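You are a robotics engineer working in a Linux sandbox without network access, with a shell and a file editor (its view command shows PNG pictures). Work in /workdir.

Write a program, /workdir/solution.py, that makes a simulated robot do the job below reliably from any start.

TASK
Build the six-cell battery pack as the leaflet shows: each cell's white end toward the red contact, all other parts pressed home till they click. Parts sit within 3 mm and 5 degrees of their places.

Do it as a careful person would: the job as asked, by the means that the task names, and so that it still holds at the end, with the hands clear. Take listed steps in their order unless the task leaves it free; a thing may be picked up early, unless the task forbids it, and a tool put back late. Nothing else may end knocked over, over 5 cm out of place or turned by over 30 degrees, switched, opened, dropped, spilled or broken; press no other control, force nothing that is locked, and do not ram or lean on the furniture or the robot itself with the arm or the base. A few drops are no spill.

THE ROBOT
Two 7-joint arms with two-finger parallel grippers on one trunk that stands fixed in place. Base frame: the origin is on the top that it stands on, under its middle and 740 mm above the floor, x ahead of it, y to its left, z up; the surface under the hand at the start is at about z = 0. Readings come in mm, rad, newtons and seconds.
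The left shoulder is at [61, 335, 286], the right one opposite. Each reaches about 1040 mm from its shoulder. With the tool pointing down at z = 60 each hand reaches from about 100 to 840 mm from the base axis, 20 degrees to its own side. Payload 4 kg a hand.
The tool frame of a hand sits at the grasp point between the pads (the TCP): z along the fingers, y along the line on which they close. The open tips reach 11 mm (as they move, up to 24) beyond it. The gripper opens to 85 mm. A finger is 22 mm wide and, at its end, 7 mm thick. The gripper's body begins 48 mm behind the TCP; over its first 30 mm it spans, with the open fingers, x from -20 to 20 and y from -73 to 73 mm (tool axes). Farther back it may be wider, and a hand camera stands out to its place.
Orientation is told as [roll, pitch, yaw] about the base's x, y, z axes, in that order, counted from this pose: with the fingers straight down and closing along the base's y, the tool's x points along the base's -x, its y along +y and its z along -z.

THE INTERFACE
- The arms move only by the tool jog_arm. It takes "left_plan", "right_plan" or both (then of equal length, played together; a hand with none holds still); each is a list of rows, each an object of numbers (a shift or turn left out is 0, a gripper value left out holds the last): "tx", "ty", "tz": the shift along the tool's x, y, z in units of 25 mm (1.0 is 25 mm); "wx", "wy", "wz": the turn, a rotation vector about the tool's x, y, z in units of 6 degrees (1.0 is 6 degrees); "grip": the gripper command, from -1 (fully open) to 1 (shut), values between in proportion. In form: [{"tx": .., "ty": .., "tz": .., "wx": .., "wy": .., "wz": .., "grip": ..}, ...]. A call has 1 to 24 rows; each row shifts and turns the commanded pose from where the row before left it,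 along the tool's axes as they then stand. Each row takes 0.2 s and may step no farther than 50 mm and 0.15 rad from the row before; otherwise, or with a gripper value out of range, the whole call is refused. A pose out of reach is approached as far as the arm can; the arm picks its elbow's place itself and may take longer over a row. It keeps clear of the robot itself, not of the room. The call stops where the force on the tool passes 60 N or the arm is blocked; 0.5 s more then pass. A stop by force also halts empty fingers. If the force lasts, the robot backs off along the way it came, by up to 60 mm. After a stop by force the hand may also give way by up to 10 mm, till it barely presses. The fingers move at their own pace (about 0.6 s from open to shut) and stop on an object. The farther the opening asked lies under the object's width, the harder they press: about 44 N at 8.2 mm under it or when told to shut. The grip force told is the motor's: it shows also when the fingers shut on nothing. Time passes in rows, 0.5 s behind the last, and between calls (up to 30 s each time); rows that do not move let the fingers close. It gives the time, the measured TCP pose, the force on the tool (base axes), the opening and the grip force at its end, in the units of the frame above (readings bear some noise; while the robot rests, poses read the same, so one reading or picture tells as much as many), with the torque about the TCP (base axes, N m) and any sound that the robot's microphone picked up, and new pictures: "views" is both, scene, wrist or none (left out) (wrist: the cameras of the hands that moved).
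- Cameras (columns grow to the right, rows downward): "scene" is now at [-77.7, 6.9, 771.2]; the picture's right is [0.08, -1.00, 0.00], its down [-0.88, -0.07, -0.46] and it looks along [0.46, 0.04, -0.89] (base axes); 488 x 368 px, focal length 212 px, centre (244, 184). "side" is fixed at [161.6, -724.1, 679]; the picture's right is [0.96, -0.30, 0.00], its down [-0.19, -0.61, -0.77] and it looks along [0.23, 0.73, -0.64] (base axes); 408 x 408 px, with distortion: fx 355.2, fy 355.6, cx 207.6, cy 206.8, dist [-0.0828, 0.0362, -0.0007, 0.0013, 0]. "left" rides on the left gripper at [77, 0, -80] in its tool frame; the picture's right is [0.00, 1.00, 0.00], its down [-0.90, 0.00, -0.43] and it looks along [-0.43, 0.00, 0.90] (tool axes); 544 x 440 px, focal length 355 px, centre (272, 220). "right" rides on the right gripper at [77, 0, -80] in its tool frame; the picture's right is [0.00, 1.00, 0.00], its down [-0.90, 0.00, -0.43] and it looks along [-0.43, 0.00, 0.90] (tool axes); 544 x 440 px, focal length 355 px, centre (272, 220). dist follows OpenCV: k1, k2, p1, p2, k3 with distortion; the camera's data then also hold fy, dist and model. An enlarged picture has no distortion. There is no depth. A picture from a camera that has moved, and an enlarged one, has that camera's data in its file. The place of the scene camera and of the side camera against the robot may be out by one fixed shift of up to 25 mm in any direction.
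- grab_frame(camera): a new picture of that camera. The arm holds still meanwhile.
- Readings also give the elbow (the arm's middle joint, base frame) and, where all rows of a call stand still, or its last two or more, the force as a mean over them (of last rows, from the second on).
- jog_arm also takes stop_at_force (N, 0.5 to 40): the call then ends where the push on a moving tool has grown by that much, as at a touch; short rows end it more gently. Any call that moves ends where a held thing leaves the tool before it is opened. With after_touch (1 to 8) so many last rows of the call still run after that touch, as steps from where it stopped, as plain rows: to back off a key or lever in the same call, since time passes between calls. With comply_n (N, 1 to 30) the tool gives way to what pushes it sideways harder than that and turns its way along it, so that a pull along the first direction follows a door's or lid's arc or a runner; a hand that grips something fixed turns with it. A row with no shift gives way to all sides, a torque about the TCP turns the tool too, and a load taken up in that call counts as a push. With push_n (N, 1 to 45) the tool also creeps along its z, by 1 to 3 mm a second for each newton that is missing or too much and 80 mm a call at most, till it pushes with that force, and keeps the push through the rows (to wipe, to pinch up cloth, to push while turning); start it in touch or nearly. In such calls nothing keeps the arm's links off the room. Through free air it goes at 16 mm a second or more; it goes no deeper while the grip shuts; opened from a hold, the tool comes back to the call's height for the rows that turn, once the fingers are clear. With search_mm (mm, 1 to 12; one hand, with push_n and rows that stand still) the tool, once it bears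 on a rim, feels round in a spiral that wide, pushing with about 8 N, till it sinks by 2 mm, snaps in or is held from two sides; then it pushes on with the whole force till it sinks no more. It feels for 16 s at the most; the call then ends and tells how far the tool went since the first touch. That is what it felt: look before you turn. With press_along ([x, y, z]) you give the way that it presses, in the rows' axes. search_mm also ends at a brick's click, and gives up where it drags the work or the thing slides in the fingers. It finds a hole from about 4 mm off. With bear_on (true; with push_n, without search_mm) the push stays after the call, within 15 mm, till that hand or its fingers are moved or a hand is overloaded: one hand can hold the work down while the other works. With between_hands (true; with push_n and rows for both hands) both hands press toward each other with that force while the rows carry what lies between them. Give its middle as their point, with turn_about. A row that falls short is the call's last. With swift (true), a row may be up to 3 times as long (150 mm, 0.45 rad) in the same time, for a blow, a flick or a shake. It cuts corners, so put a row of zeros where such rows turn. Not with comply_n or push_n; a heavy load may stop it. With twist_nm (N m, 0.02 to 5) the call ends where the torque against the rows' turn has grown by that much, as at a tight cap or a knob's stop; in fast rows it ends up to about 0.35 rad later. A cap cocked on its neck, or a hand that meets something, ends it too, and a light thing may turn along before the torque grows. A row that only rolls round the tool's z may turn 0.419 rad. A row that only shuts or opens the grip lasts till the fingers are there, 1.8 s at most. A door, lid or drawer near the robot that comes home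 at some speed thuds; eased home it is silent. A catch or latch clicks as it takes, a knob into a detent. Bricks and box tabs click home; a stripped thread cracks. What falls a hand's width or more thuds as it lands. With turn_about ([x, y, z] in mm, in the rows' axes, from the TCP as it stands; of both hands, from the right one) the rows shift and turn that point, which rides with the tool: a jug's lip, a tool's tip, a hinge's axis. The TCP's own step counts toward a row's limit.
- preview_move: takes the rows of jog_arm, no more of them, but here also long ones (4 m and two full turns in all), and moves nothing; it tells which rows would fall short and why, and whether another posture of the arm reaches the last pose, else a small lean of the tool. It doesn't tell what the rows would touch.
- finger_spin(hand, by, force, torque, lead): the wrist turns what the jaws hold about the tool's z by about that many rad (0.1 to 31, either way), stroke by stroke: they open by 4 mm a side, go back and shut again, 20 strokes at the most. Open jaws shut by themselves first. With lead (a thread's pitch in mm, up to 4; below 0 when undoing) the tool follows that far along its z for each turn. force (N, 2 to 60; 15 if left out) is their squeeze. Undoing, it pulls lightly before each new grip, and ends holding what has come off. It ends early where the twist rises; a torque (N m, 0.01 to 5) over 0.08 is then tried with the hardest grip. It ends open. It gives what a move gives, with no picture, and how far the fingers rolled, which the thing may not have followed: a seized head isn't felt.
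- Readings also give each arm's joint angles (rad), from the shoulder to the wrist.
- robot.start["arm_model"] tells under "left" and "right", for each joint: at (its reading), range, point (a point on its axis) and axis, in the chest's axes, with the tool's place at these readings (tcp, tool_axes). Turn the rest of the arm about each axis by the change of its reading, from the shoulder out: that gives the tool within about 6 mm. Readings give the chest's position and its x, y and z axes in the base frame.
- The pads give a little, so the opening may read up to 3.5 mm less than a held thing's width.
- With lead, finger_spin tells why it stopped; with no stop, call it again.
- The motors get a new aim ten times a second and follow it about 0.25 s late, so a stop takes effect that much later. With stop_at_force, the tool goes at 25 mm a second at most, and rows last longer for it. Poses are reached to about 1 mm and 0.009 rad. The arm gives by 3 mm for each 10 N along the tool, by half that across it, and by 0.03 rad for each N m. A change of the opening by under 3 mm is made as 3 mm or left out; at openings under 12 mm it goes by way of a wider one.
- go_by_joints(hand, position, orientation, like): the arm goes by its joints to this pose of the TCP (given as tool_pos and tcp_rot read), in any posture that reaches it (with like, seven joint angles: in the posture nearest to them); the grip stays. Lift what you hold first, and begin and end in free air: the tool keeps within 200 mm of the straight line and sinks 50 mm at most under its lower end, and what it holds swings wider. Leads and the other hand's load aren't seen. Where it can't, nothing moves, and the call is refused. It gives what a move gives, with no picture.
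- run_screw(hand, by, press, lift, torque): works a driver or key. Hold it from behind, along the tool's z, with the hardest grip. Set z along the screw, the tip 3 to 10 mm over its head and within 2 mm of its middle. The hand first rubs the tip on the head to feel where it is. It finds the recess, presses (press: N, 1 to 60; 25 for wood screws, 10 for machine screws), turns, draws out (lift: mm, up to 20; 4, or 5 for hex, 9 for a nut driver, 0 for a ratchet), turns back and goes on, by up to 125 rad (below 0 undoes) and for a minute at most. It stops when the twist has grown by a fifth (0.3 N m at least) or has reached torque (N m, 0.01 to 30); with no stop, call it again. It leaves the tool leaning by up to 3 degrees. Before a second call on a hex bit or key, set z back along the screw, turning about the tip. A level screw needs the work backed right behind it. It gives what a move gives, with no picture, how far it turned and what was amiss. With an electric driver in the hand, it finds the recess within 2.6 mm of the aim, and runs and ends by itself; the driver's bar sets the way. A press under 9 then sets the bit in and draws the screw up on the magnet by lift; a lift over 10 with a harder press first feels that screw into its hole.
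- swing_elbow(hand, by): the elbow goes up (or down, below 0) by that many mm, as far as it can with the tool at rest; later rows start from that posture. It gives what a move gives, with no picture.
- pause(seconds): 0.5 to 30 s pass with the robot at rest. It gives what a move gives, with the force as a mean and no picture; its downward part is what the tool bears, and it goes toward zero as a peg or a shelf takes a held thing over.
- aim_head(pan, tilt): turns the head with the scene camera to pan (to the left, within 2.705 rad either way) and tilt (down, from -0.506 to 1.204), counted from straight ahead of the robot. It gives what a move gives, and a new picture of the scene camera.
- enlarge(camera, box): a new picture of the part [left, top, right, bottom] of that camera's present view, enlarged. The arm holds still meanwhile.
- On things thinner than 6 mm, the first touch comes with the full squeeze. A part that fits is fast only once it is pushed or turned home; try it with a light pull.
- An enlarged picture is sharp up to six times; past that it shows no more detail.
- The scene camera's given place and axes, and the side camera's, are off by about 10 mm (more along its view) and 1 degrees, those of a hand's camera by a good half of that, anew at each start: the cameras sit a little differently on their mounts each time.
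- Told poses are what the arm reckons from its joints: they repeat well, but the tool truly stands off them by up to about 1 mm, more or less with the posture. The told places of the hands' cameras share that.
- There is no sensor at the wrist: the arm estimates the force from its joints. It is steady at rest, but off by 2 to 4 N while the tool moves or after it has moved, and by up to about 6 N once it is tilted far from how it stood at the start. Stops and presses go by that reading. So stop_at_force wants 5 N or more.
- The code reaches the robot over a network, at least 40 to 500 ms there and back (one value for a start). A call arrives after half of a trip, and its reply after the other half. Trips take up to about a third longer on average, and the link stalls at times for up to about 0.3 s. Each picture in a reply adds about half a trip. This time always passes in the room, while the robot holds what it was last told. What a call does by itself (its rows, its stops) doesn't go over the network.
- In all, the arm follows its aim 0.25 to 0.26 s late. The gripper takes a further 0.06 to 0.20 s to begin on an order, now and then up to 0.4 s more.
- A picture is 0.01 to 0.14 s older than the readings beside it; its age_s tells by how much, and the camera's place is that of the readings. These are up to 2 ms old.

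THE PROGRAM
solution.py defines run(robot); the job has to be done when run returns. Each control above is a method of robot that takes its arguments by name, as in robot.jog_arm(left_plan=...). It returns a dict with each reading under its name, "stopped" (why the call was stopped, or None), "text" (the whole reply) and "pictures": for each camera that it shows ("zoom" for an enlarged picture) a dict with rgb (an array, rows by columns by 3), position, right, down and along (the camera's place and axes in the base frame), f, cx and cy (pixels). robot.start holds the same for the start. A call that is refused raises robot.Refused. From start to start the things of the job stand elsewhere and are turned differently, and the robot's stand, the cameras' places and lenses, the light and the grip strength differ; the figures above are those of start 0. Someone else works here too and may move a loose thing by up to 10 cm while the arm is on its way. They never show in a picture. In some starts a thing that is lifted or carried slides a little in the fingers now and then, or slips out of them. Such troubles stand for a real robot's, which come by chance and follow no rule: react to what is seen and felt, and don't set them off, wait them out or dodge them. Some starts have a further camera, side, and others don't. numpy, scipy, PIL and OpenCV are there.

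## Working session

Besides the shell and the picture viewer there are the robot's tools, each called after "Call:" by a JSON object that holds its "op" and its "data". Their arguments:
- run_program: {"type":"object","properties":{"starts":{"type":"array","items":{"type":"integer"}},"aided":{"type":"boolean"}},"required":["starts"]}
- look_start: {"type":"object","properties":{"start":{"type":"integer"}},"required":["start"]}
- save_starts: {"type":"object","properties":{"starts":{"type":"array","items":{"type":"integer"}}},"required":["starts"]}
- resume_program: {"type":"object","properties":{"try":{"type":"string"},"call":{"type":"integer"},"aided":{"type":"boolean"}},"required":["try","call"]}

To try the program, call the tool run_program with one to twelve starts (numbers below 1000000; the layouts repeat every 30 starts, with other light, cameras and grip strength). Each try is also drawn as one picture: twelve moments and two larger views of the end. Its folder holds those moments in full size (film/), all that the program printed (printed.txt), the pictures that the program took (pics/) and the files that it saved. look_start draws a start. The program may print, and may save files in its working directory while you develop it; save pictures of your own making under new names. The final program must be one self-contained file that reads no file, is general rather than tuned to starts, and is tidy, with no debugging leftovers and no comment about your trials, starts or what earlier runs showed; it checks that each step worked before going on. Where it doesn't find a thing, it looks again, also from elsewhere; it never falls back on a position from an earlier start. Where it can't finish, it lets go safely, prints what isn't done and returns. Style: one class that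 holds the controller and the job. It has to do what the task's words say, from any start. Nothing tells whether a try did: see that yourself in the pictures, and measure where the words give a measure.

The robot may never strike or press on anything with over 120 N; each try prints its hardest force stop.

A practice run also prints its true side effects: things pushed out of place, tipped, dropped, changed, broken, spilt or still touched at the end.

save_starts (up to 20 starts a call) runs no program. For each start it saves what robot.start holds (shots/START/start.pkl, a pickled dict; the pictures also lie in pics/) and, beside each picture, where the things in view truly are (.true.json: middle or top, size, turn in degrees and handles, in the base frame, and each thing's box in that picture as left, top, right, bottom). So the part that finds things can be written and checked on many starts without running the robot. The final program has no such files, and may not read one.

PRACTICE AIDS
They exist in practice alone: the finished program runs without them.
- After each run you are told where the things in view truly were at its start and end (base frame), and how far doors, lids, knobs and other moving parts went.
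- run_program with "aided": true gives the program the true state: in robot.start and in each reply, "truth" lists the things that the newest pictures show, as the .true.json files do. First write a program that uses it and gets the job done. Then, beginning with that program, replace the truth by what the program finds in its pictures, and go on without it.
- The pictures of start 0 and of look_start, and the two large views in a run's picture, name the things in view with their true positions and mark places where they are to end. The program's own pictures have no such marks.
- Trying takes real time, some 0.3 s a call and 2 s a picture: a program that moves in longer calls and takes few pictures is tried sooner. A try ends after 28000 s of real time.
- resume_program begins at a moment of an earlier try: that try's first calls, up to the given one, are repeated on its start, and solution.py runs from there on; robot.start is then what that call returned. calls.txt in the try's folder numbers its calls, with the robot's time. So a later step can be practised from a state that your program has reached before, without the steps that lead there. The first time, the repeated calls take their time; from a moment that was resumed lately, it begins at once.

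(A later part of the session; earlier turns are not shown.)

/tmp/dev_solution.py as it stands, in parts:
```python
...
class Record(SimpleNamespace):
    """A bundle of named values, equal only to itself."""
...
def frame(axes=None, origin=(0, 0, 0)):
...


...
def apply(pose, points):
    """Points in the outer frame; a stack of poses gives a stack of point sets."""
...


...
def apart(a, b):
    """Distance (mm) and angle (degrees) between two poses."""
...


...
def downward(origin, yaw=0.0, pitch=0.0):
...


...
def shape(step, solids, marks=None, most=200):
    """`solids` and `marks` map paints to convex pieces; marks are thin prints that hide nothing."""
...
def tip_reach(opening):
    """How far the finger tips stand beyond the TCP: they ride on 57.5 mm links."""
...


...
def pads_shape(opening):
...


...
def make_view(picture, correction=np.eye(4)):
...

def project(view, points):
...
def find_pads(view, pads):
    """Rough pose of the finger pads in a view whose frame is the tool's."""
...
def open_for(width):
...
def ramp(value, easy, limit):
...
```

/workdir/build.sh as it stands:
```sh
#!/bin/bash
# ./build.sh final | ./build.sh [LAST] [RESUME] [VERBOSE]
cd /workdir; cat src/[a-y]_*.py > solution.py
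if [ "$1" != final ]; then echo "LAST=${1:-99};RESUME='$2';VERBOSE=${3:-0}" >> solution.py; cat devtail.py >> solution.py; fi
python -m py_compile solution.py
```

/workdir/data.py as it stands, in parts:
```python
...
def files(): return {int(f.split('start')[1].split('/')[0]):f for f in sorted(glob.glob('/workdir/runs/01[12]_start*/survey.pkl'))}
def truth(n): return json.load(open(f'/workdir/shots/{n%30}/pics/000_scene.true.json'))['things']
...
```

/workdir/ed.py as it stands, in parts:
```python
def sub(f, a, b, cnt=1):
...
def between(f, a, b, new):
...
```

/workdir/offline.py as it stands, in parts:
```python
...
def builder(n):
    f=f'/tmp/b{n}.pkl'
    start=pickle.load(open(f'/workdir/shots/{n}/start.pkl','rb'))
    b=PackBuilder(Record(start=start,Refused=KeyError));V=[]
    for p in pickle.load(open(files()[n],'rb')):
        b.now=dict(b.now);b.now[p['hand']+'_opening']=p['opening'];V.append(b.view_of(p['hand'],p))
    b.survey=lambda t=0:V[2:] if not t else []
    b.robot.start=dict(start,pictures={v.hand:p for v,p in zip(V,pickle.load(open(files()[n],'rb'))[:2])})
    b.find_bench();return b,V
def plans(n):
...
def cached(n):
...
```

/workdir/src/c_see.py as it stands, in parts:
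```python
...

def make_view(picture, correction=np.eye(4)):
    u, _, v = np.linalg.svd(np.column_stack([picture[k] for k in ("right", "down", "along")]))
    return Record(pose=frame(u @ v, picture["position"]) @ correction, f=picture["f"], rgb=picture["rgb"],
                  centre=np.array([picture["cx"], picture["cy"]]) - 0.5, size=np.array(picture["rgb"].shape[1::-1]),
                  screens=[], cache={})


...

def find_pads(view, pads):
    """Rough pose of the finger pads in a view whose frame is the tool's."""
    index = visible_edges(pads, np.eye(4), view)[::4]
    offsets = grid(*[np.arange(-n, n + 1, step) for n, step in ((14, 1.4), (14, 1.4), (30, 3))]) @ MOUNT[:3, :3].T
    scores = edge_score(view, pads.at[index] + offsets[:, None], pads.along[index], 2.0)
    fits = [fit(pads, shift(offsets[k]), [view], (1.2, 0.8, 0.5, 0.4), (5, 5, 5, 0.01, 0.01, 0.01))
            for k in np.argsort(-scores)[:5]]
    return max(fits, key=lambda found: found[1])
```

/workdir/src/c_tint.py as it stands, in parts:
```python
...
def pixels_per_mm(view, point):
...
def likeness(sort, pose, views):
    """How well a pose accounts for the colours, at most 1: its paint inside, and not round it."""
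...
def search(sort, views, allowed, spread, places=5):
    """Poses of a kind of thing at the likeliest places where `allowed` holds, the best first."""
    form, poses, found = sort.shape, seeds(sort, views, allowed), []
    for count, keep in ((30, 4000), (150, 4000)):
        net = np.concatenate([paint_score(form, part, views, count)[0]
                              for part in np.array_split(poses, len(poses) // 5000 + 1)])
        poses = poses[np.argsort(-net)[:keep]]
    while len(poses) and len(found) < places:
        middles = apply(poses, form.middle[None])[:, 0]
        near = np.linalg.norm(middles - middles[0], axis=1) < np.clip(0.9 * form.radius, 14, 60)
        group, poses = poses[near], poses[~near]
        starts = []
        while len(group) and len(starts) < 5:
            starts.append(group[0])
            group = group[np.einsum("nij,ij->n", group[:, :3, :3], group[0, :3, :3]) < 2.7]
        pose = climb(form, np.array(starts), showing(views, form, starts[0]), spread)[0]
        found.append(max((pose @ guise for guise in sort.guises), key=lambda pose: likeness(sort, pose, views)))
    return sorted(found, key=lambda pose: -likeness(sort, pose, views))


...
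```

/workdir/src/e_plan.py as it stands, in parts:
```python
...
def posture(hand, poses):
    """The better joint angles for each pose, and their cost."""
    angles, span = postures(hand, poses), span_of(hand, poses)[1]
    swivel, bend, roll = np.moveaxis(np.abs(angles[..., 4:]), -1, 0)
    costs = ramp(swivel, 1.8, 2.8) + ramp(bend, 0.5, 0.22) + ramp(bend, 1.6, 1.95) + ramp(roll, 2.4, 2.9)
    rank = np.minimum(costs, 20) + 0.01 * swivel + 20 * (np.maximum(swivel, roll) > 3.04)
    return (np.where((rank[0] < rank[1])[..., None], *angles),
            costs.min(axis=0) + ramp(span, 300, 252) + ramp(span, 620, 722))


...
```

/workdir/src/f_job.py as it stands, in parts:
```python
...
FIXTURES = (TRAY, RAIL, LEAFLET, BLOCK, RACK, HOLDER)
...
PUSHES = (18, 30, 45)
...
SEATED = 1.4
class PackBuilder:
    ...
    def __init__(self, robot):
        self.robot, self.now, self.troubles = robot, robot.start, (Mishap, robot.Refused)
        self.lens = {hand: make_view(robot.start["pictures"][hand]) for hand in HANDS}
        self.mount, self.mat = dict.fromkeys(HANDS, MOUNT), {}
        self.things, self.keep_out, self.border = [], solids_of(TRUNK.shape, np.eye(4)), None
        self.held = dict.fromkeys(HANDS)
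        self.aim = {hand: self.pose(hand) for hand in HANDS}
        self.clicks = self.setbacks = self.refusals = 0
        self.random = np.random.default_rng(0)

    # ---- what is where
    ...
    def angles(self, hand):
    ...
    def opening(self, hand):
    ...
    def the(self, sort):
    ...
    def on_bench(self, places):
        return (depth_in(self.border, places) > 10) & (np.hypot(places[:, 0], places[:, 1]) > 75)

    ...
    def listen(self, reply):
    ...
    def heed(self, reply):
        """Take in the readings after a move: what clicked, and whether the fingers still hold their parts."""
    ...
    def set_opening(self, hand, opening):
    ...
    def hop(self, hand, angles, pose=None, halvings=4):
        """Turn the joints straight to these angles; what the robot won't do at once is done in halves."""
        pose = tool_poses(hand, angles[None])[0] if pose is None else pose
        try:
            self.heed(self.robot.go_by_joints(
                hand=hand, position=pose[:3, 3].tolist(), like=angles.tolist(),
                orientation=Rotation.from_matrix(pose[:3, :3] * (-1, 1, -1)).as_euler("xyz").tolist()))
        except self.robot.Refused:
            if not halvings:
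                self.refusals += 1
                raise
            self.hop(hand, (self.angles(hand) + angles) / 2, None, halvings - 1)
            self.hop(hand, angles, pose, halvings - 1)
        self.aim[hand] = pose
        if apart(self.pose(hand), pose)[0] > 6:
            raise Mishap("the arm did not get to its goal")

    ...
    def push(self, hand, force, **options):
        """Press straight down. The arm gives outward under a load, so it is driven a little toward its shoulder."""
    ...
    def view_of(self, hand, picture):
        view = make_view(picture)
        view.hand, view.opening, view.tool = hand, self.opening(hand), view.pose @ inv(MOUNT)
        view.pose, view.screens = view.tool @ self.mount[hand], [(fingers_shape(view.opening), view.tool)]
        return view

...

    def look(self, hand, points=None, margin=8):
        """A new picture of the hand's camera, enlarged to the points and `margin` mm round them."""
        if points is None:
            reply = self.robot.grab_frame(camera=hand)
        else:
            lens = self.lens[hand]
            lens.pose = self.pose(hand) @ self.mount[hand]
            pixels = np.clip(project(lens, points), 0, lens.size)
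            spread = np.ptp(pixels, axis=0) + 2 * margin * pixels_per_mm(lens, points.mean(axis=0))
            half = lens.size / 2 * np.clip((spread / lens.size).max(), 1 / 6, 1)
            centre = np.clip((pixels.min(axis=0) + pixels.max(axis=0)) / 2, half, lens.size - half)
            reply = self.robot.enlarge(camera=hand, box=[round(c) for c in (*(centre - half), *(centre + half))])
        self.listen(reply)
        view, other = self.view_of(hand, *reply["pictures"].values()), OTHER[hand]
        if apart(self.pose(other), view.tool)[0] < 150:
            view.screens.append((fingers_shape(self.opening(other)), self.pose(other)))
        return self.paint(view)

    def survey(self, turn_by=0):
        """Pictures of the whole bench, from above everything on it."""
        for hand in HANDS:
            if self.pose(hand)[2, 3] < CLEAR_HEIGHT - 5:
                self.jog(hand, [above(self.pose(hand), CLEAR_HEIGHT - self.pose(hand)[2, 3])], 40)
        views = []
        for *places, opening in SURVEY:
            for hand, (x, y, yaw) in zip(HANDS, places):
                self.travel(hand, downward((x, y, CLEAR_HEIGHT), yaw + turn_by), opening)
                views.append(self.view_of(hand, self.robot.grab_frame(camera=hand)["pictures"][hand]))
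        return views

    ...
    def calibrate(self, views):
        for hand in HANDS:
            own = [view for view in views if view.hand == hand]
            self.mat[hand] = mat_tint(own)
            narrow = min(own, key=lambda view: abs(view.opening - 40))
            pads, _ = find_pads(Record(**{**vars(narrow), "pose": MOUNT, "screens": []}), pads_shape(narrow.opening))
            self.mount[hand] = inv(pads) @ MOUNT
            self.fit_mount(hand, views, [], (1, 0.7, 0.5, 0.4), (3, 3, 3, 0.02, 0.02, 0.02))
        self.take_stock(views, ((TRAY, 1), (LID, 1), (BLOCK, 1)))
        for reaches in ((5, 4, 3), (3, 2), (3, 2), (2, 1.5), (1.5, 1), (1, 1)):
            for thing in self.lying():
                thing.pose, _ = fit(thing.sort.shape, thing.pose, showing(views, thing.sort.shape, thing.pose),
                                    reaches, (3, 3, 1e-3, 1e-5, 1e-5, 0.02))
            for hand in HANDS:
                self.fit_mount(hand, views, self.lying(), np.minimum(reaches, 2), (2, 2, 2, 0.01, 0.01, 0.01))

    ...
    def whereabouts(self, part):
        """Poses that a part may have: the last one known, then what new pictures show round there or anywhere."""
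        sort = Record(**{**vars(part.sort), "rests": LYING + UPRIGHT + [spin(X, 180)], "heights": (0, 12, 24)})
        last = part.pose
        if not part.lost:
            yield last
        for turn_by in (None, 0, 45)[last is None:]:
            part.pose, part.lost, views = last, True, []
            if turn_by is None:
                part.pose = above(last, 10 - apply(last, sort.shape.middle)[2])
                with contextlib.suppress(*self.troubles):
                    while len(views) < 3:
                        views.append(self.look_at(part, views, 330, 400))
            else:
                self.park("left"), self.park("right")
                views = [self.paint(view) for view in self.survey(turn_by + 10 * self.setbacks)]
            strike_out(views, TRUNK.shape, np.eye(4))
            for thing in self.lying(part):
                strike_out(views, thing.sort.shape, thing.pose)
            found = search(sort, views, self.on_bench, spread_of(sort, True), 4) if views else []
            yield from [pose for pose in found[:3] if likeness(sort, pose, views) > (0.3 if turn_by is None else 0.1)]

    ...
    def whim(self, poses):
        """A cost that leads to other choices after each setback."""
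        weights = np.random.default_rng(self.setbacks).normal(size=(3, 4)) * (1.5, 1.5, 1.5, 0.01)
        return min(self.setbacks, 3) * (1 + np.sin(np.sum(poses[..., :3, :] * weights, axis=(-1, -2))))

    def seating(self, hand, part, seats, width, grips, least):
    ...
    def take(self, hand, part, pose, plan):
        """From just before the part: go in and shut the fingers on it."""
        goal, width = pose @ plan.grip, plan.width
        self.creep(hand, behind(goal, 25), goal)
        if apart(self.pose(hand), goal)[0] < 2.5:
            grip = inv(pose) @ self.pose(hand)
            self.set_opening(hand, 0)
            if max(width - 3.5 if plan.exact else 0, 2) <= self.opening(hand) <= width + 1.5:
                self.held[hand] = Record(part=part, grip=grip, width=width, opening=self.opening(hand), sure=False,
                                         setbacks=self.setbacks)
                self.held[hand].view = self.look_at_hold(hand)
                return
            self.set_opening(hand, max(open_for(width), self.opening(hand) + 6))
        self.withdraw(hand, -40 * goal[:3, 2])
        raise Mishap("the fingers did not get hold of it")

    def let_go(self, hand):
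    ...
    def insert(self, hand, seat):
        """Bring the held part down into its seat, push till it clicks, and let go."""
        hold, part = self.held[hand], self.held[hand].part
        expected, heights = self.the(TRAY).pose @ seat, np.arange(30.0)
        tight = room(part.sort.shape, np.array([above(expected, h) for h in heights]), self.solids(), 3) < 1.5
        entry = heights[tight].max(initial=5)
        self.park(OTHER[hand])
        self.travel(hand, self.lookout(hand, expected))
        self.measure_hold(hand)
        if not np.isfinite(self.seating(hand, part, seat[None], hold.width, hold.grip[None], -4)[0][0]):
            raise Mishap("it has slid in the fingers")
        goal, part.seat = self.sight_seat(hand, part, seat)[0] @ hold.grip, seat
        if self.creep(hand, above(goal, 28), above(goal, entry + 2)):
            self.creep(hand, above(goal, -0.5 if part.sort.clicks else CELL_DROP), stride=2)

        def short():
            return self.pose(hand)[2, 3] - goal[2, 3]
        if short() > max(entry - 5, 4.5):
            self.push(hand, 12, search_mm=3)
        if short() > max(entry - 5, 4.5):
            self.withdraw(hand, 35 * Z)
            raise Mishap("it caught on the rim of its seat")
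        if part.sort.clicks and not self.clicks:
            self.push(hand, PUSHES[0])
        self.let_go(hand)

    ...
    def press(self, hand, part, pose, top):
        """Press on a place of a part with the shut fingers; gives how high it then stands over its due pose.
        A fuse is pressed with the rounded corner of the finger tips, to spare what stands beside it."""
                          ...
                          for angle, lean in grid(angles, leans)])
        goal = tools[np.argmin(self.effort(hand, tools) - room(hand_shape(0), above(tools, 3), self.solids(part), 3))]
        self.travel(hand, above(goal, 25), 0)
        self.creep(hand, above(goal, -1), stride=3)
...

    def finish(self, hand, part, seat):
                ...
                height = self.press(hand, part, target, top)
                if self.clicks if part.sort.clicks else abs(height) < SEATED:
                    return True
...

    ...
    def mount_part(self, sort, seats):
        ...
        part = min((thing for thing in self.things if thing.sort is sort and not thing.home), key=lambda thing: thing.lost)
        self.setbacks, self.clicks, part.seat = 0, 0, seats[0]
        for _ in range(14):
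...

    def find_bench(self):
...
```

```bash
cd /workdir && cat > e1.py <<'E'
from ed import *
sub(C,'''def make_view(picture, correction=np.eye(4)):
    u, _, v = np.linalg.svd(np.column_stack([picture[k] for k in ("right", "down", "along")]))
    return Record(pose=frame(u @ v, picture["position"]) @ correction, f=picture["f"], rgb=picture["rgb"],''','''def make_view(picture):
    u, _, v = np.linalg.svd(np.column_stack([picture[k] for k in ("right", "down", "along")]))
    return Record(pose=frame(u @ v, picture["position"]), f=picture["f"], rgb=picture["rgb"],''')
sub(J,'''        self.mount, self.mat = dict.fromkeys(HANDS, MOUNT), {}
''','''        self.mount, self.mat = {hand: inv(self.pose(hand)) @ self.lens[hand].pose for hand in HANDS}, {}
''')
sub(J,'''        self.random = np.random.default_rng(0)
''','''        self.random, self.shunned = np.random.default_rng(0), []
''')
sub(J,'''(np.hypot(places[:, 0], places[:, 1]) > 75)''','''(places[:, 0] > 0) & (np.hypot(places[:, 0], places[:, 1]) > 75)''')
sub(J,'''            if not halvings:
                self.refusals += 1
                raise
''','''            if not halvings:
                self.refusals += 1
                self.shunned.append(pose)
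                raise
''')
sub(J,'''self.opening(hand), view.pose @ inv(MOUNT)''','''self.opening(hand), self.pose(hand)''')
sub(J,'''    def look(self, hand, points=None, margin=8):
        """A new picture of the hand's camera, enlarged to the points and `margin` mm round them."""
        if points is None:
            reply = self.robot.grab_frame(camera=hand)
        else:
            lens = self.lens[hand]
            lens.pose = self.pose(hand) @ self.mount[hand]
            pixels = np.clip(project(lens, points), 0, lens.size)
            spread = np.ptp(pixels, axis=0) + 2 * margin * pixels_per_mm(lens, points.mean(axis=0))
            half = lens.size / 2 * np.clip((spread / lens.size).max(), 1 / 6, 1)
            centre = np.clip((pixels.min(axis=0) + pixels.max(axis=0)) / 2, half, lens.size - half)
            reply = self.robot.enlarge(camera=hand, box=[round(c) for c in (*(centre - half), *(centre + half))])
        self.listen(reply)
''','''    def settle(self):
        self.heed(self.robot.pause(seconds=0.5))

    def look(self, hand, points, margin=8):
        """A new picture of the hand's camera, enlarged to the points and `margin` mm round them."""
        self.settle()
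        lens = self.lens[hand]
        lens.pose = self.pose(hand) @ self.mount[hand]
        pixels = np.clip(project(lens, points), 0, lens.size)
        spread = np.ptp(pixels, axis=0) + 2 * margin * pixels_per_mm(lens, points.mean(axis=0))
        half = lens.size / 2 * np.clip((spread / lens.size).max(), 1 / 6, 1)
        centre = np.clip((pixels.min(axis=0) + pixels.max(axis=0)) / 2, half, lens.size - half)
        reply = self.robot.enlarge(camera=hand, box=[round(c) for c in (*(centre - half), *(centre + half))])
        self.listen(reply)
''')
sub(J,'''yaw + turn_by), opening)
''','''yaw + turn_by), opening)
                self.settle()
''')
sub(J,'''            narrow = min(own, key=lambda view: abs(view.opening - 40))
            pads, _ = find_pads(Record(**{**vars(narrow), "pose": MOUNT, "screens": []}), pads_shape(narrow.opening))
            self.mount[hand] = inv(pads) @ MOUNT
''','''            pads, _ = max((find_pads(Record(**{**vars(view), "pose": self.mount[hand], "screens": []}),
                                     pads_shape(view.opening)) for view in own[-4:-2]), key=lambda found: found[1])
            self.mount[hand] = inv(pads) @ self.mount[hand]
''')
sub(T,'''        found.append(max((pose @ guise for guise in sort.guises), key=lambda pose: likeness(sort, pose, views)))
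    return sorted(found, key=lambda pose: -likeness(sort, pose, views))''','''        found.append(max((pose @ guise for guise in sort.guises), key=lambda pose: likeness(sort, pose, views)))
    return sorted((pose for pose in found if allowed(apply(pose, form.middle[None]))[0]),
                  key=lambda pose: -likeness(sort, pose, views))''')
sub(J,'''        """Poses that a part may have: the last one known, then what new pictures show round there or anywhere."""''',
'''        """Poses that a part may have: the last one known, or its seat if it fell from just over that; then what
        new pictures show round there or anywhere."""''')
sub(J,'''        last = part.pose
        if not part.lost:
            yield last
''','''        last, seat = part.pose, self.the(TRAY).pose @ part.seat
        if not part.lost:
            yield last
        elif last is not None and apart(last, seat)[0] < 50:
            yield seat
''')
sub(J,'''        """A cost that leads to other choices after each setback."""
        weights = np.random.default_rng(self.setbacks).normal(size=(3, 4)) * (1.5, 1.5, 1.5, 0.01)
        return min(self.setbacks, 3) * (1 + np.sin(np.sum(poses[..., :3, :] * weights, axis=(-1, -2))))
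''','''        """A cost that leads to other choices after each setback, and away from poses that the arm did not reach."""
        weights = np.random.default_rng(self.setbacks).normal(size=(3, 4)) * (1.5, 1.5, 1.5, 0.01)
        costs = min(self.setbacks, 3) * (1 + np.sin(np.sum(poses[:, :3] * weights, axis=(1, 2))))
        return costs + sum(8 * np.exp(-np.square((poses - pose) / (0.6, 0.6, 0.6, 80)).sum(axis=(1, 2)))
                           for pose in self.shunned)
''')
sub(J,'''            self.set_opening(hand, max(open_for(width), self.opening(hand) + 6))
''','''            self.set_opening(hand, max(open_for(width), self.opening(hand) + 6))
        else:
            self.shunned.append(goal)
''')
sub(J,'''        if part.sort.clicks and not self.clicks:
            self.push(hand, PUSHES[0])
''','''        for force in PUSHES[:2 + self.setbacks]:
            if part.sort.clicks and not self.clicks:
                self.push(hand, force)
''')
between(J,'''        """Press on a place of a part with the shut fingers;''','''        goal = tools[np.argmin(self.effort''','''        """Press on a place of a part with the shut fingers; gives how high it then stands over its due pose."""
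        place, yaw = apply(pose, top) + tip_reach(0) * Z, np.degrees(np.arctan2(pose[1, 0], pose[0, 0]))
        tools = np.array([downward(place, yaw + angle) for angle in (0, 90, 180, 270)])
''')
sub(J,'''else abs(height) < SEATED:''','''else -4 < height < SEATED:''')
sub(J,'''        self.setbacks, self.clicks, part.seat = 0, 0, seats[0]''','''        self.setbacks, self.clicks, self.shunned, part.seat = 0, 0, [], seats[0]''')
sub(P,'''costs.min(axis=0) + ramp(span, 300, 252) + ramp(span, 620, 722))''','''costs.min(axis=0) + ramp(span, 300, 252) + ramp(span, 620, 722) + ramp(angles[0, ..., 0], 1.0, 1.7))''')
E
cat ed.py; python e1.py; sed -n '/def press/,/return height/p' src/f_job.py; grep -n "correction\|\.look(" src/*.py
```

```text
def sub(f, a, b, cnt=1):
    f='/workdir/'+f; s=open(f).read(); assert s.count(a)>=1, (f,a[:60]); assert cnt==0 or s.count(a)==cnt,(a[:60],s.count(a)); open(f,'w').write(s.replace(a,b))
def between(f, a, b, new):
    f='/workdir/'+f; s=open(f).read(); i=s.index(a); j=s.index(b,i) if b else len(s); open(f,'w').write(s[:i]+new+s[j:])
A,B,C,T,D,P,J=('src/'+n+'.py' for n in ('a_geo','b_things','c_see','c_tint','d_arm','e_plan','f_job'))
    def press(self, hand, part, pose, top):
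        """Press on a place of a part with the shut fingers; gives how high it then stands over its due pose."""
        place, yaw = apply(pose, top) + tip_reach(0) * Z, np.degrees(np.arctan2(pose[1, 0], pose[0, 0]))
        tools = np.array([downward(place, yaw + angle) for angle in (0, 90, 180, 270)])
        goal = tools[np.argmin(self.effort(hand, tools) - room(hand_shape(0), above(tools, 3), self.solids(part), 3))]
        self.travel(hand, above(goal, 25), 0)
        self.creep(hand, above(goal, -1), stride=3)
        for force in PUSHES if part.sort.clicks else (10, 25):
            self.push(hand, force)
            height = self.pose(hand)[2, 3] - goal[2, 3]
            if self.clicks if part.sort.clicks else height < SEATED:
                break
        self.withdraw(hand, 45 * Z)
        return height
src/f_job.py:336:        return self.look(hand, apply(part.pose, part.sort.shape.corners), margin)
src/f_job.py:434:        view, screens = self.look(hand, apply(pose, form.corners), 10), self.screens(part, middle)
src/f_job.py:444:        return self.look(hand, apply(self.held_pose(hand), self.held[hand].part.sort.shape.corners))
src/f_job.py:473:        view = self.look(hand, apply(expected, part.sort.shape.corners), 25)
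```

```bash
cd /workdir && python - <<'E'
from ed import *
sub(J,'''            pads, _ = max((find_pads(Record(**{**vars(view), "pose": self.mount[hand], "screens": []}),
                                     pads_shape(view.opening)) for view in own[-4:-2]), key=lambda found: found[1])
''','''            pads, _ = max((find_pads(Record(**{**vars(view), "pose": self.mount[hand], "screens": []}))
                           for view in own if 30 < view.opening < 70), key=lambda found: found[1])
''')
sub(C,'''def find_pads(view, pads):
    """Rough pose of the finger pads in a view whose frame is the tool's."""
''','''def find_pads(view):
    """Rough pose of the finger pads in a view whose frame is the tool's."""
    pads = pads_shape(view.opening)
''')
sub('offline.py',"b.now[p['hand']+'_opening']=p['opening'];","b.now[p['hand']+'_opening']=p['opening'];b.now[p['hand']+'_tool_pos']=p['tool'][:3,3];b.now[p['hand']+'_tcp_rot']=Rotation.from_matrix(p['tool'][:3,:3]*(-1,1,-1)).as_euler('xyz');")
E
./build.sh final; ls t_*.py; cat > t_stock2.py <<'E'
from fake import *
NAMES={'cell':'lithium cell','red bridge':'red contact bridge','blue bridge':'blue contact bridge','white bridge':'white contact bridge','board':'protection board','yellow fuse':'yellow fuse','thermal switch':'white thermal switch','lid':'battery lid','pin':'locking pin'}
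for n in map(int,sys.argv[1:]):
    if os.path.exists(f'/tmp/b{n}.pkl'): os.remove(f'/tmp/b{n}.pkl')
    t0=time.time();b=cached(n);bad=[];E=[]
    for t in b.things:
        if t.lost: bad.append(t.sort.name+' lost');continue
        if t.sort.name in NAMES:
            c=[x['centre'] for x in truth(n) if x['name']==NAMES[t.sort.name]]
            if not c: continue
            d=np.linalg.norm((np.array(c)-apply(t.pose,t.sort.shape.middle))[:,:2],axis=1).min();E.append(d)
            if d>6: bad.append('%s %.0f'%(t.sort.name,d))
    print(n,'%.1f'%np.median(E),bad,round(time.time()-t0),end=' | ',flush=True)
E
(python t_stock2.py $(seq 0 2 29) > /tmp/s0.txt 2>&1 &  python t_stock2.py $(seq 1 2 29) > /tmp/s1.txt 2>&1; wait); cat /tmp/s0.txt; echo; cat /tmp/s1.txt
```

```text
t_cal.py
t_cal2.py
t_cal3.py
t_cal4.py
t_loc.py
0 0.6 ['board lost', 'yellow fuse 484', 'pin lost'] 19 | Traceback (most recent call last):
  File "/workdir/t_stock2.py", line 5, in <module>
    t0=time.time();b=cached(n);bad=[];E=[]
                     ~~~~~~^^^
  File "/workdir/offline.py", line 28, in cached
    b,V=builder(n);pickle.dump(([(t.sort.name,t.pose,t.lost) for t in b.things],b.keep_out,b.border,b.mount),open(f,'wb'))
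        ~~~~~~~^^^
  File "/workdir/offline.py", line 6, in builder
    for p in pickle.load(open(files()[n],'rb')):
                              ~~~~~~~^^^
KeyError: 2

Traceback (most recent call last):
  File "/workdir/t_stock2.py", line 5, in <module>
    t0=time.time();b=cached(n);bad=[];E=[]
                     ~~~~~~^^^
  File "/workdir/offline.py", line 28, in cached
    b,V=builder(n);pickle.dump(([(t.sort.name,t.pose,t.lost) for t in b.things],b.keep_out,b.border,b.mount),open(f,'wb'))
        ~~~~~~~^^^
  File "/workdir/offline.py", line 6, in builder
    for p in pickle.load(open(files()[n],'rb')):
                              ~~~~~~~^^^
KeyError: 1
```

```bash
cd /workdir && (python t_stock2.py 3 5 6 9 13 16 17 > /tmp/s0.txt 2>&1 &  python t_stock2.py 18 19 21 22 24 27 29 > /tmp/s1.txt 2>&1; wait); cat /tmp/s0.txt; echo; cat /tmp/s1.txt; python - <<'E'
from fake import *
print(files()[0],[(t['name'],t['centre']) for t in truth(0) if 'cell' not in t['name']])
print([(t.sort.name,None if t.lost else t.pose[:3,3].round()) for t in cached(0).things if t.sort is not CELL])
E
```

```text
3 0.8 ['board lost', 'pin 9'] 19 | 5 0.9 ['pin lost'] 18 | 6 1.2 ['board lost', 'pin 7'] 19 | 9 0.9 [] 20 | 13 0.8 ['board lost'] 20 | 16 1.6 ['board lost'] 20 | 17 1.5 [] 21 | 
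18 1.8 ['pin 335'] 21 | 19 1.2 [] 19 | 21 1.2 ['board lost'] 18 | 22 0.7 ['board lost'] 20 | 24 1.2 ['blue bridge lost'] 19 | 27 0.8 [] 18 | 29 0.6 ['board lost'] 21 | /workdir/runs/011_start0/survey.pkl [('blue contact bridge', [566.0, -324.0, 3.0]), ('red contact bridge', [582.0, -256.0, 3.0]), ('white contact bridge', [210.0, -235.0, 3.0]), ('white contact bridge', [286.0, -267.0, 3.0]), ('protection board', [556.0, 43.0, 4.0]), ('yellow fuse', [190.0, 93.0, 3.0]), ('white thermal switch', [294.0, -321.0, 3.0]), ('battery lid', [314.0, 4.0, 7.0]), ('locking pin', [513.0, -196.0, 7.0]), ('locking pin', [270.0, -225.0, 7.0])]
[('tray', array([420.,  15.,  -0.])), ('rail', array([ 532., -417.,    0.])), ('leaflet', array([ 442., -146.,    0.])), ('lid', array([314.,   4.,   0.])), ('contact block', array([333., 339.,   0.])), ('cell rack', array([731., -84.,   0.])), ('board holder', array([744.,  91.,   0.])), ('board', None), ('red bridge', array([ 582., -256.,    3.])), ('blue bridge', array([ 565., -324.,    5.])), ('white bridge', array([ 210., -235.,    3.])), ('white bridge', array([ 286., -267.,    3.])), ('yellow fuse', array([ 632., -103.,    4.])), ('thermal switch', array([ 294., -321.,    3.])), ('pin', array([ 271., -227.,    6.])), ('pin', None)]
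```

```bash
cd /workdir && python - <<'E'
from ed import *
sub(T,'''    return sorted((pose for pose in found if allowed(apply(pose, form.middle[None]))[0]),''','''    return sorted((pose for pose in found if form.radius > 60 or allowed(apply(pose, form.middle[None]))[0]),''')
E
./build.sh final; (python t_stock2.py 0 3 5 6 9 13 16 17 > /tmp/s0.txt 2>&1 &  python t_stock2.py 18 19 21 22 24 27 29 > /tmp/s1.txt 2>&1; wait); cat /tmp/s0.txt; echo; cat /tmp/s1.txt
```

```text
0 0.6 ['board lost', 'yellow fuse 484', 'pin lost'] 20 | 3 0.8 ['board lost', 'pin 9'] 20 | 5 0.9 ['pin lost'] 20 | 6 1.2 ['board lost', 'pin 7'] 14 | 9 0.9 [] 14 | 13 0.8 ['board lost'] 14 | 16 1.6 ['board lost'] 13 | 17 1.5 [] 14 | 
18 1.8 ['pin 335'] 23 | 19 1.2 [] 21 | 21 1.2 ['board lost'] 20 | 22 0.7 ['board lost'] 14 | 24 1.2 ['blue bridge lost'] 14 | 27 0.8 [] 12 | 29 0.6 ['board lost'] 14 | 
```

```bash
cd /workdir && for d in runs/024_start* runs/026_start*; do echo $d $(grep bench $d/log.txt | grep -o "('[a-z ]*', None)" | tr '\n' ' '); done; python - <<'E'
from fake import *
for n in (0,16,22):
  b,V=builder(n)
  print(n,len(V),[(t.sort.name,None if t.lost else t.pose[:3,3].round().tolist()) for t in b.things if t.sort in FIXTURES or t.sort is BOARD])
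E
grep -h bench runs/026_start16/log.txt runs/026_start22/log.txt | cut -c1-160; sed -n '/def take_stock/,/strike_out(views, sort.shape/p' src/f_job.py
```

```text
runs/024_start16
runs/024_start2
runs/024_start3
runs/024_start5
runs/024_start6
runs/024_start8
runs/026_start13
runs/026_start16
runs/026_start18
runs/026_start21
runs/026_start22
runs/026_start9
0 12 [('tray', [420.0, 15.0, -0.0]), ('rail', [532.0, -417.0, 0.0]), ('leaflet', [442.0, -146.0, 0.0]), ('contact block', [333.0, 339.0, 0.0]), ('cell rack', [805.0, -50.0, 0.0]), ('board holder', [773.0, 79.0, -0.0]), ('board', None)]
16 12 [('tray', [419.0, -34.0, 0.0]), ('rail', [589.0, -465.0, 0.0]), ('leaflet', [681.0, -28.0, 0.0]), ('contact block', [406.0, -314.0, 0.0]), ('cell rack', [308.0, 268.0, 0.0]), ('board holder', [533.0, -47.0, 0.0]), ('board', None)]
22 12 [('tray', [370.0, -35.0, -0.0]), ('rail', [486.0, -467.0, 0.0]), ('leaflet', [631.0, -36.0, -0.0]), ('contact block', [356.0, -315.0, 0.0]), ('cell rack', [323.0, 266.0, 0.0]), ('board holder', [476.0, -35.0, 0.0]), ('board', None)]
  62.3   89 bench [('tray', [419.0, -33.0, -0.0]), ('rail', [529.0, -466.0, 0.0]), ('leaflet', [679.0, -37.0, 0.0]), ('lid', [197.0, -13.0, 0.0]), ('cell', [368
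  49.4   84 bench [('tray', [370.0, -35.0, 0.0]), ('rail', [471.0, -466.0, 0.0]), ('leaflet', [630.0, -35.0, 0.0]), ('lid', [238.0, 8.0, 0.0]), ('cell', [308.0,
    def take_stock(self, views, stock):
        """Find the things in the survey's pictures, and mark where the hands must not go."""
        strike_out([self.paint(view) for view in views], TRUNK.shape, np.eye(4))
        self.things, (self.border, far, left) = [], mat_border(views)
        tall = [block((far - 3, far + 300), pm(1200), (0, 1000)), block((430, far), (left - 3, left + 500), (0, 800))]
        for sort, count in stock:
            nearest = self.the(TRAY).pose[0, 3] if sort is LEAFLET and not self.the(TRAY).lost else -np.inf
            found = search(sort, views, lambda places: self.on_bench(places) & (places[:, 0] > nearest),
                           spread_of(sort, len(sort.rests) > 1 or sort is PIN), count + 3)
            if self.slots(sort) and (not found or likeness(sort, found[0], views) < 0.45):
                found = self.slots(sort)
            for _ in range(count):
                found.sort(key=lambda pose: likeness(sort, pose, views))
                lost = not found or likeness(sort, found[-1], views) < (0.1 if sort.shape.radius < 60 else -0.3)
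                self.things.append(Record(sort=sort, pose=None if lost else found.pop(), lost=lost, home=False))
                if not lost:
                    strike_out(views, sort.shape, self.things[-1].pose)
```

```bash
cd /workdir && python - <<'E'
from ed import *
sub('offline.py',"    b.find_bench();return b,V","    b.now=start;b.find_bench();return b,V")
sub(T,"if form.radius > 60 or allowed(","if allowed(")
E
./build.sh final; (python t_stock2.py 0 3 5 6 9 13 16 17 > /tmp/s0.txt 2>&1 &  python t_stock2.py 18 19 21 22 24 27 29 > /tmp/s1.txt 2>&1; wait); cat /tmp/s0.txt; echo; cat /tmp/s1.txt
```

```text
0 0.6 [] 11 | 3 0.8 [] 12 | 5 1.1 ['pin 6'] 12 | 6 1.1 [] 11 | 9 0.8 [] 11 | 13 0.8 [] 12 | 16 1.2 [] 11 | 17 1.0 [] 11 | 
18 2.0 ['pin 335'] 12 | 19 1.3 [] 12 | 21 1.0 [] 11 | 22 0.7 [] 11 | 24 1.0 [] 12 | 27 0.8 [] 11 | 29 0.7 [] 11 | 
```

```bash
cd /workdir && python - <<'E'
from ed import *
sub(T,"for pose in found if allowed(","for pose in found if form.radius > 60 or allowed(")
E
./build.sh final; (python fake.py 13 22 18 16 > /tmp/s0.txt 2>&1 &  python fake.py 19 24 27 29 > /tmp/s1.txt 2>&1; wait); cat /tmp/s0.txt /tmp/s1.txt; ./build.sh
```

```text
13 |br l19/5 r52/45 |br l19/2 r52/44 |br r52/8 l5/37 |br l19/3 r52/44 |ce r18/0 |ce l18/0 |ce l18/14 |ce r18/0 |ce l18/0 |ce l18/0 |bo l28/3 r8/59 |sw r19/12 DOWN r19/5 DOWN r19/0 l19/45 |fu r19/4 l19/44 |li l60/0 |pi r5/6 l13/22 |pi l5/6 r13/60 heights [ 83. 105. 169. 439.] 2196 sim 1138 cpu 39
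22 |br r52/7 l5/45 |br r19/8 l52/45 |br r52/0 l5/45 |br l52/6 r5/52 |ce r18/0 |ce l18/15 |ce l18/15 |ce r18/0 |ce r18/0 |ce r18/0 |bo r28/9 l8/44 |sw r19/10 l19/45 |fu l19/5 DOWN r19/0 l19/44 |li r60/0 |pi l5/4 r13/52 |pi r13/22 DOWN r5/4 l13/22 heights [ 82.  93. 194. 373.] 2255 sim 1198 cpu 29
18 |br r19/0 l52/44 |br r19/4 l52/45 |br r52/8 l5/30 |br l52/12 r5/44 |ce r18/0 |ce l18/0 |ce l18/0 |ce l18/0 |ce l18/0 |ce l18/14 |bo r28/0 |sw l19/8 r19/44 |fu r19/4 l19/45 |li r60/0 |pi r5/2 l13/30 |pi l5/6 r13/52 heights [ 79.  87. 127. 406.] 1650 sim 1024 cpu 29
16 |br l52/6 r5/37 |br l52/11 r5/45 |br r52/8 l5/45 |br l52/6 r5/44 |ce r18/15 |ce r18/0 |ce l18/15 |ce r18/0 |ce r18/0 |ce r18/0 |bo l28/0 |sw r19/12 l19/37 |fu r19/34 l19/29 |li l60/0 |pi l5/6 r13/44 |pi l5/16 r13/44 heights [ 69.  82.  87. 107.] 1695 sim 1093 cpu 22
19 |br r52/10 l5/37 |br l19/3 r52/44 |br r52/17 l5/44 |br r52/4 l5/60 |ce l18/0 |ce r18/0 |ce l18/0 |ce l18/15 |ce l18/0 |ce l18/0 |bo l28/0 |sw r19/4 DOWN r19/0 l19/59 |fu r19/2 DOWN r19/0 l19/44 |li r60/0 |pi l5/2 r13/37 |pi l5/8 r13/52 heights [ 76.  85.  91. 134.] 1734 sim 1102 cpu 39
24 |br r52/3 l5/45 |br l52/14 r5/37 |br l52/7 r5/44 |br l52/36 |ce l18/15 |ce l18/0 |ce l18/0 |ce l18/0 |ce l18/15 |ce l18/0 |bo r28/0 |sw l19/0 r19/45 |fu l19/6 r19/45 |li r60/0 |pi l5/9 r13/44 |pi r5/3 l13/37 heights [ 74.  83.  88. 106.] 1590 sim 996 cpu 24
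27 |br r19/5 l52/44 |br r52/11 l5/37 |br r52/7 l5/44 |br r52/10 l5/52 |ce l18/0 |ce l18/0 |ce l18/0 |ce l18/0 |ce l18/0 |ce l18/0 |bo l8/0 |sw r19/12 l19/44 |fu r19/4 l19/44 |li l60/15 |pi l5/9 r13/52 |pi r5/5 l13/44 heights [ 72.  83.  91. 122.] 1728 sim 1033 cpu 17
29 |br l19/5 r52/44 |br r19/14 l5/45 |br l52/0 r5/44 |br r52/9 l5/45 |ce r18/0 |ce l18/0 |ce l18/0 |ce l18/0 |ce l18/0 |ce l18/0 |bo r28/3 l8/75 |sw l19/2 r19/37 |fu r19/8 l19/44 |li l60/0 |pi r5/7 l13/44 |pi r5/5 l13/37 heights [ 80.  92. 152. 390.] 2155 sim 1113 cpu 26
```

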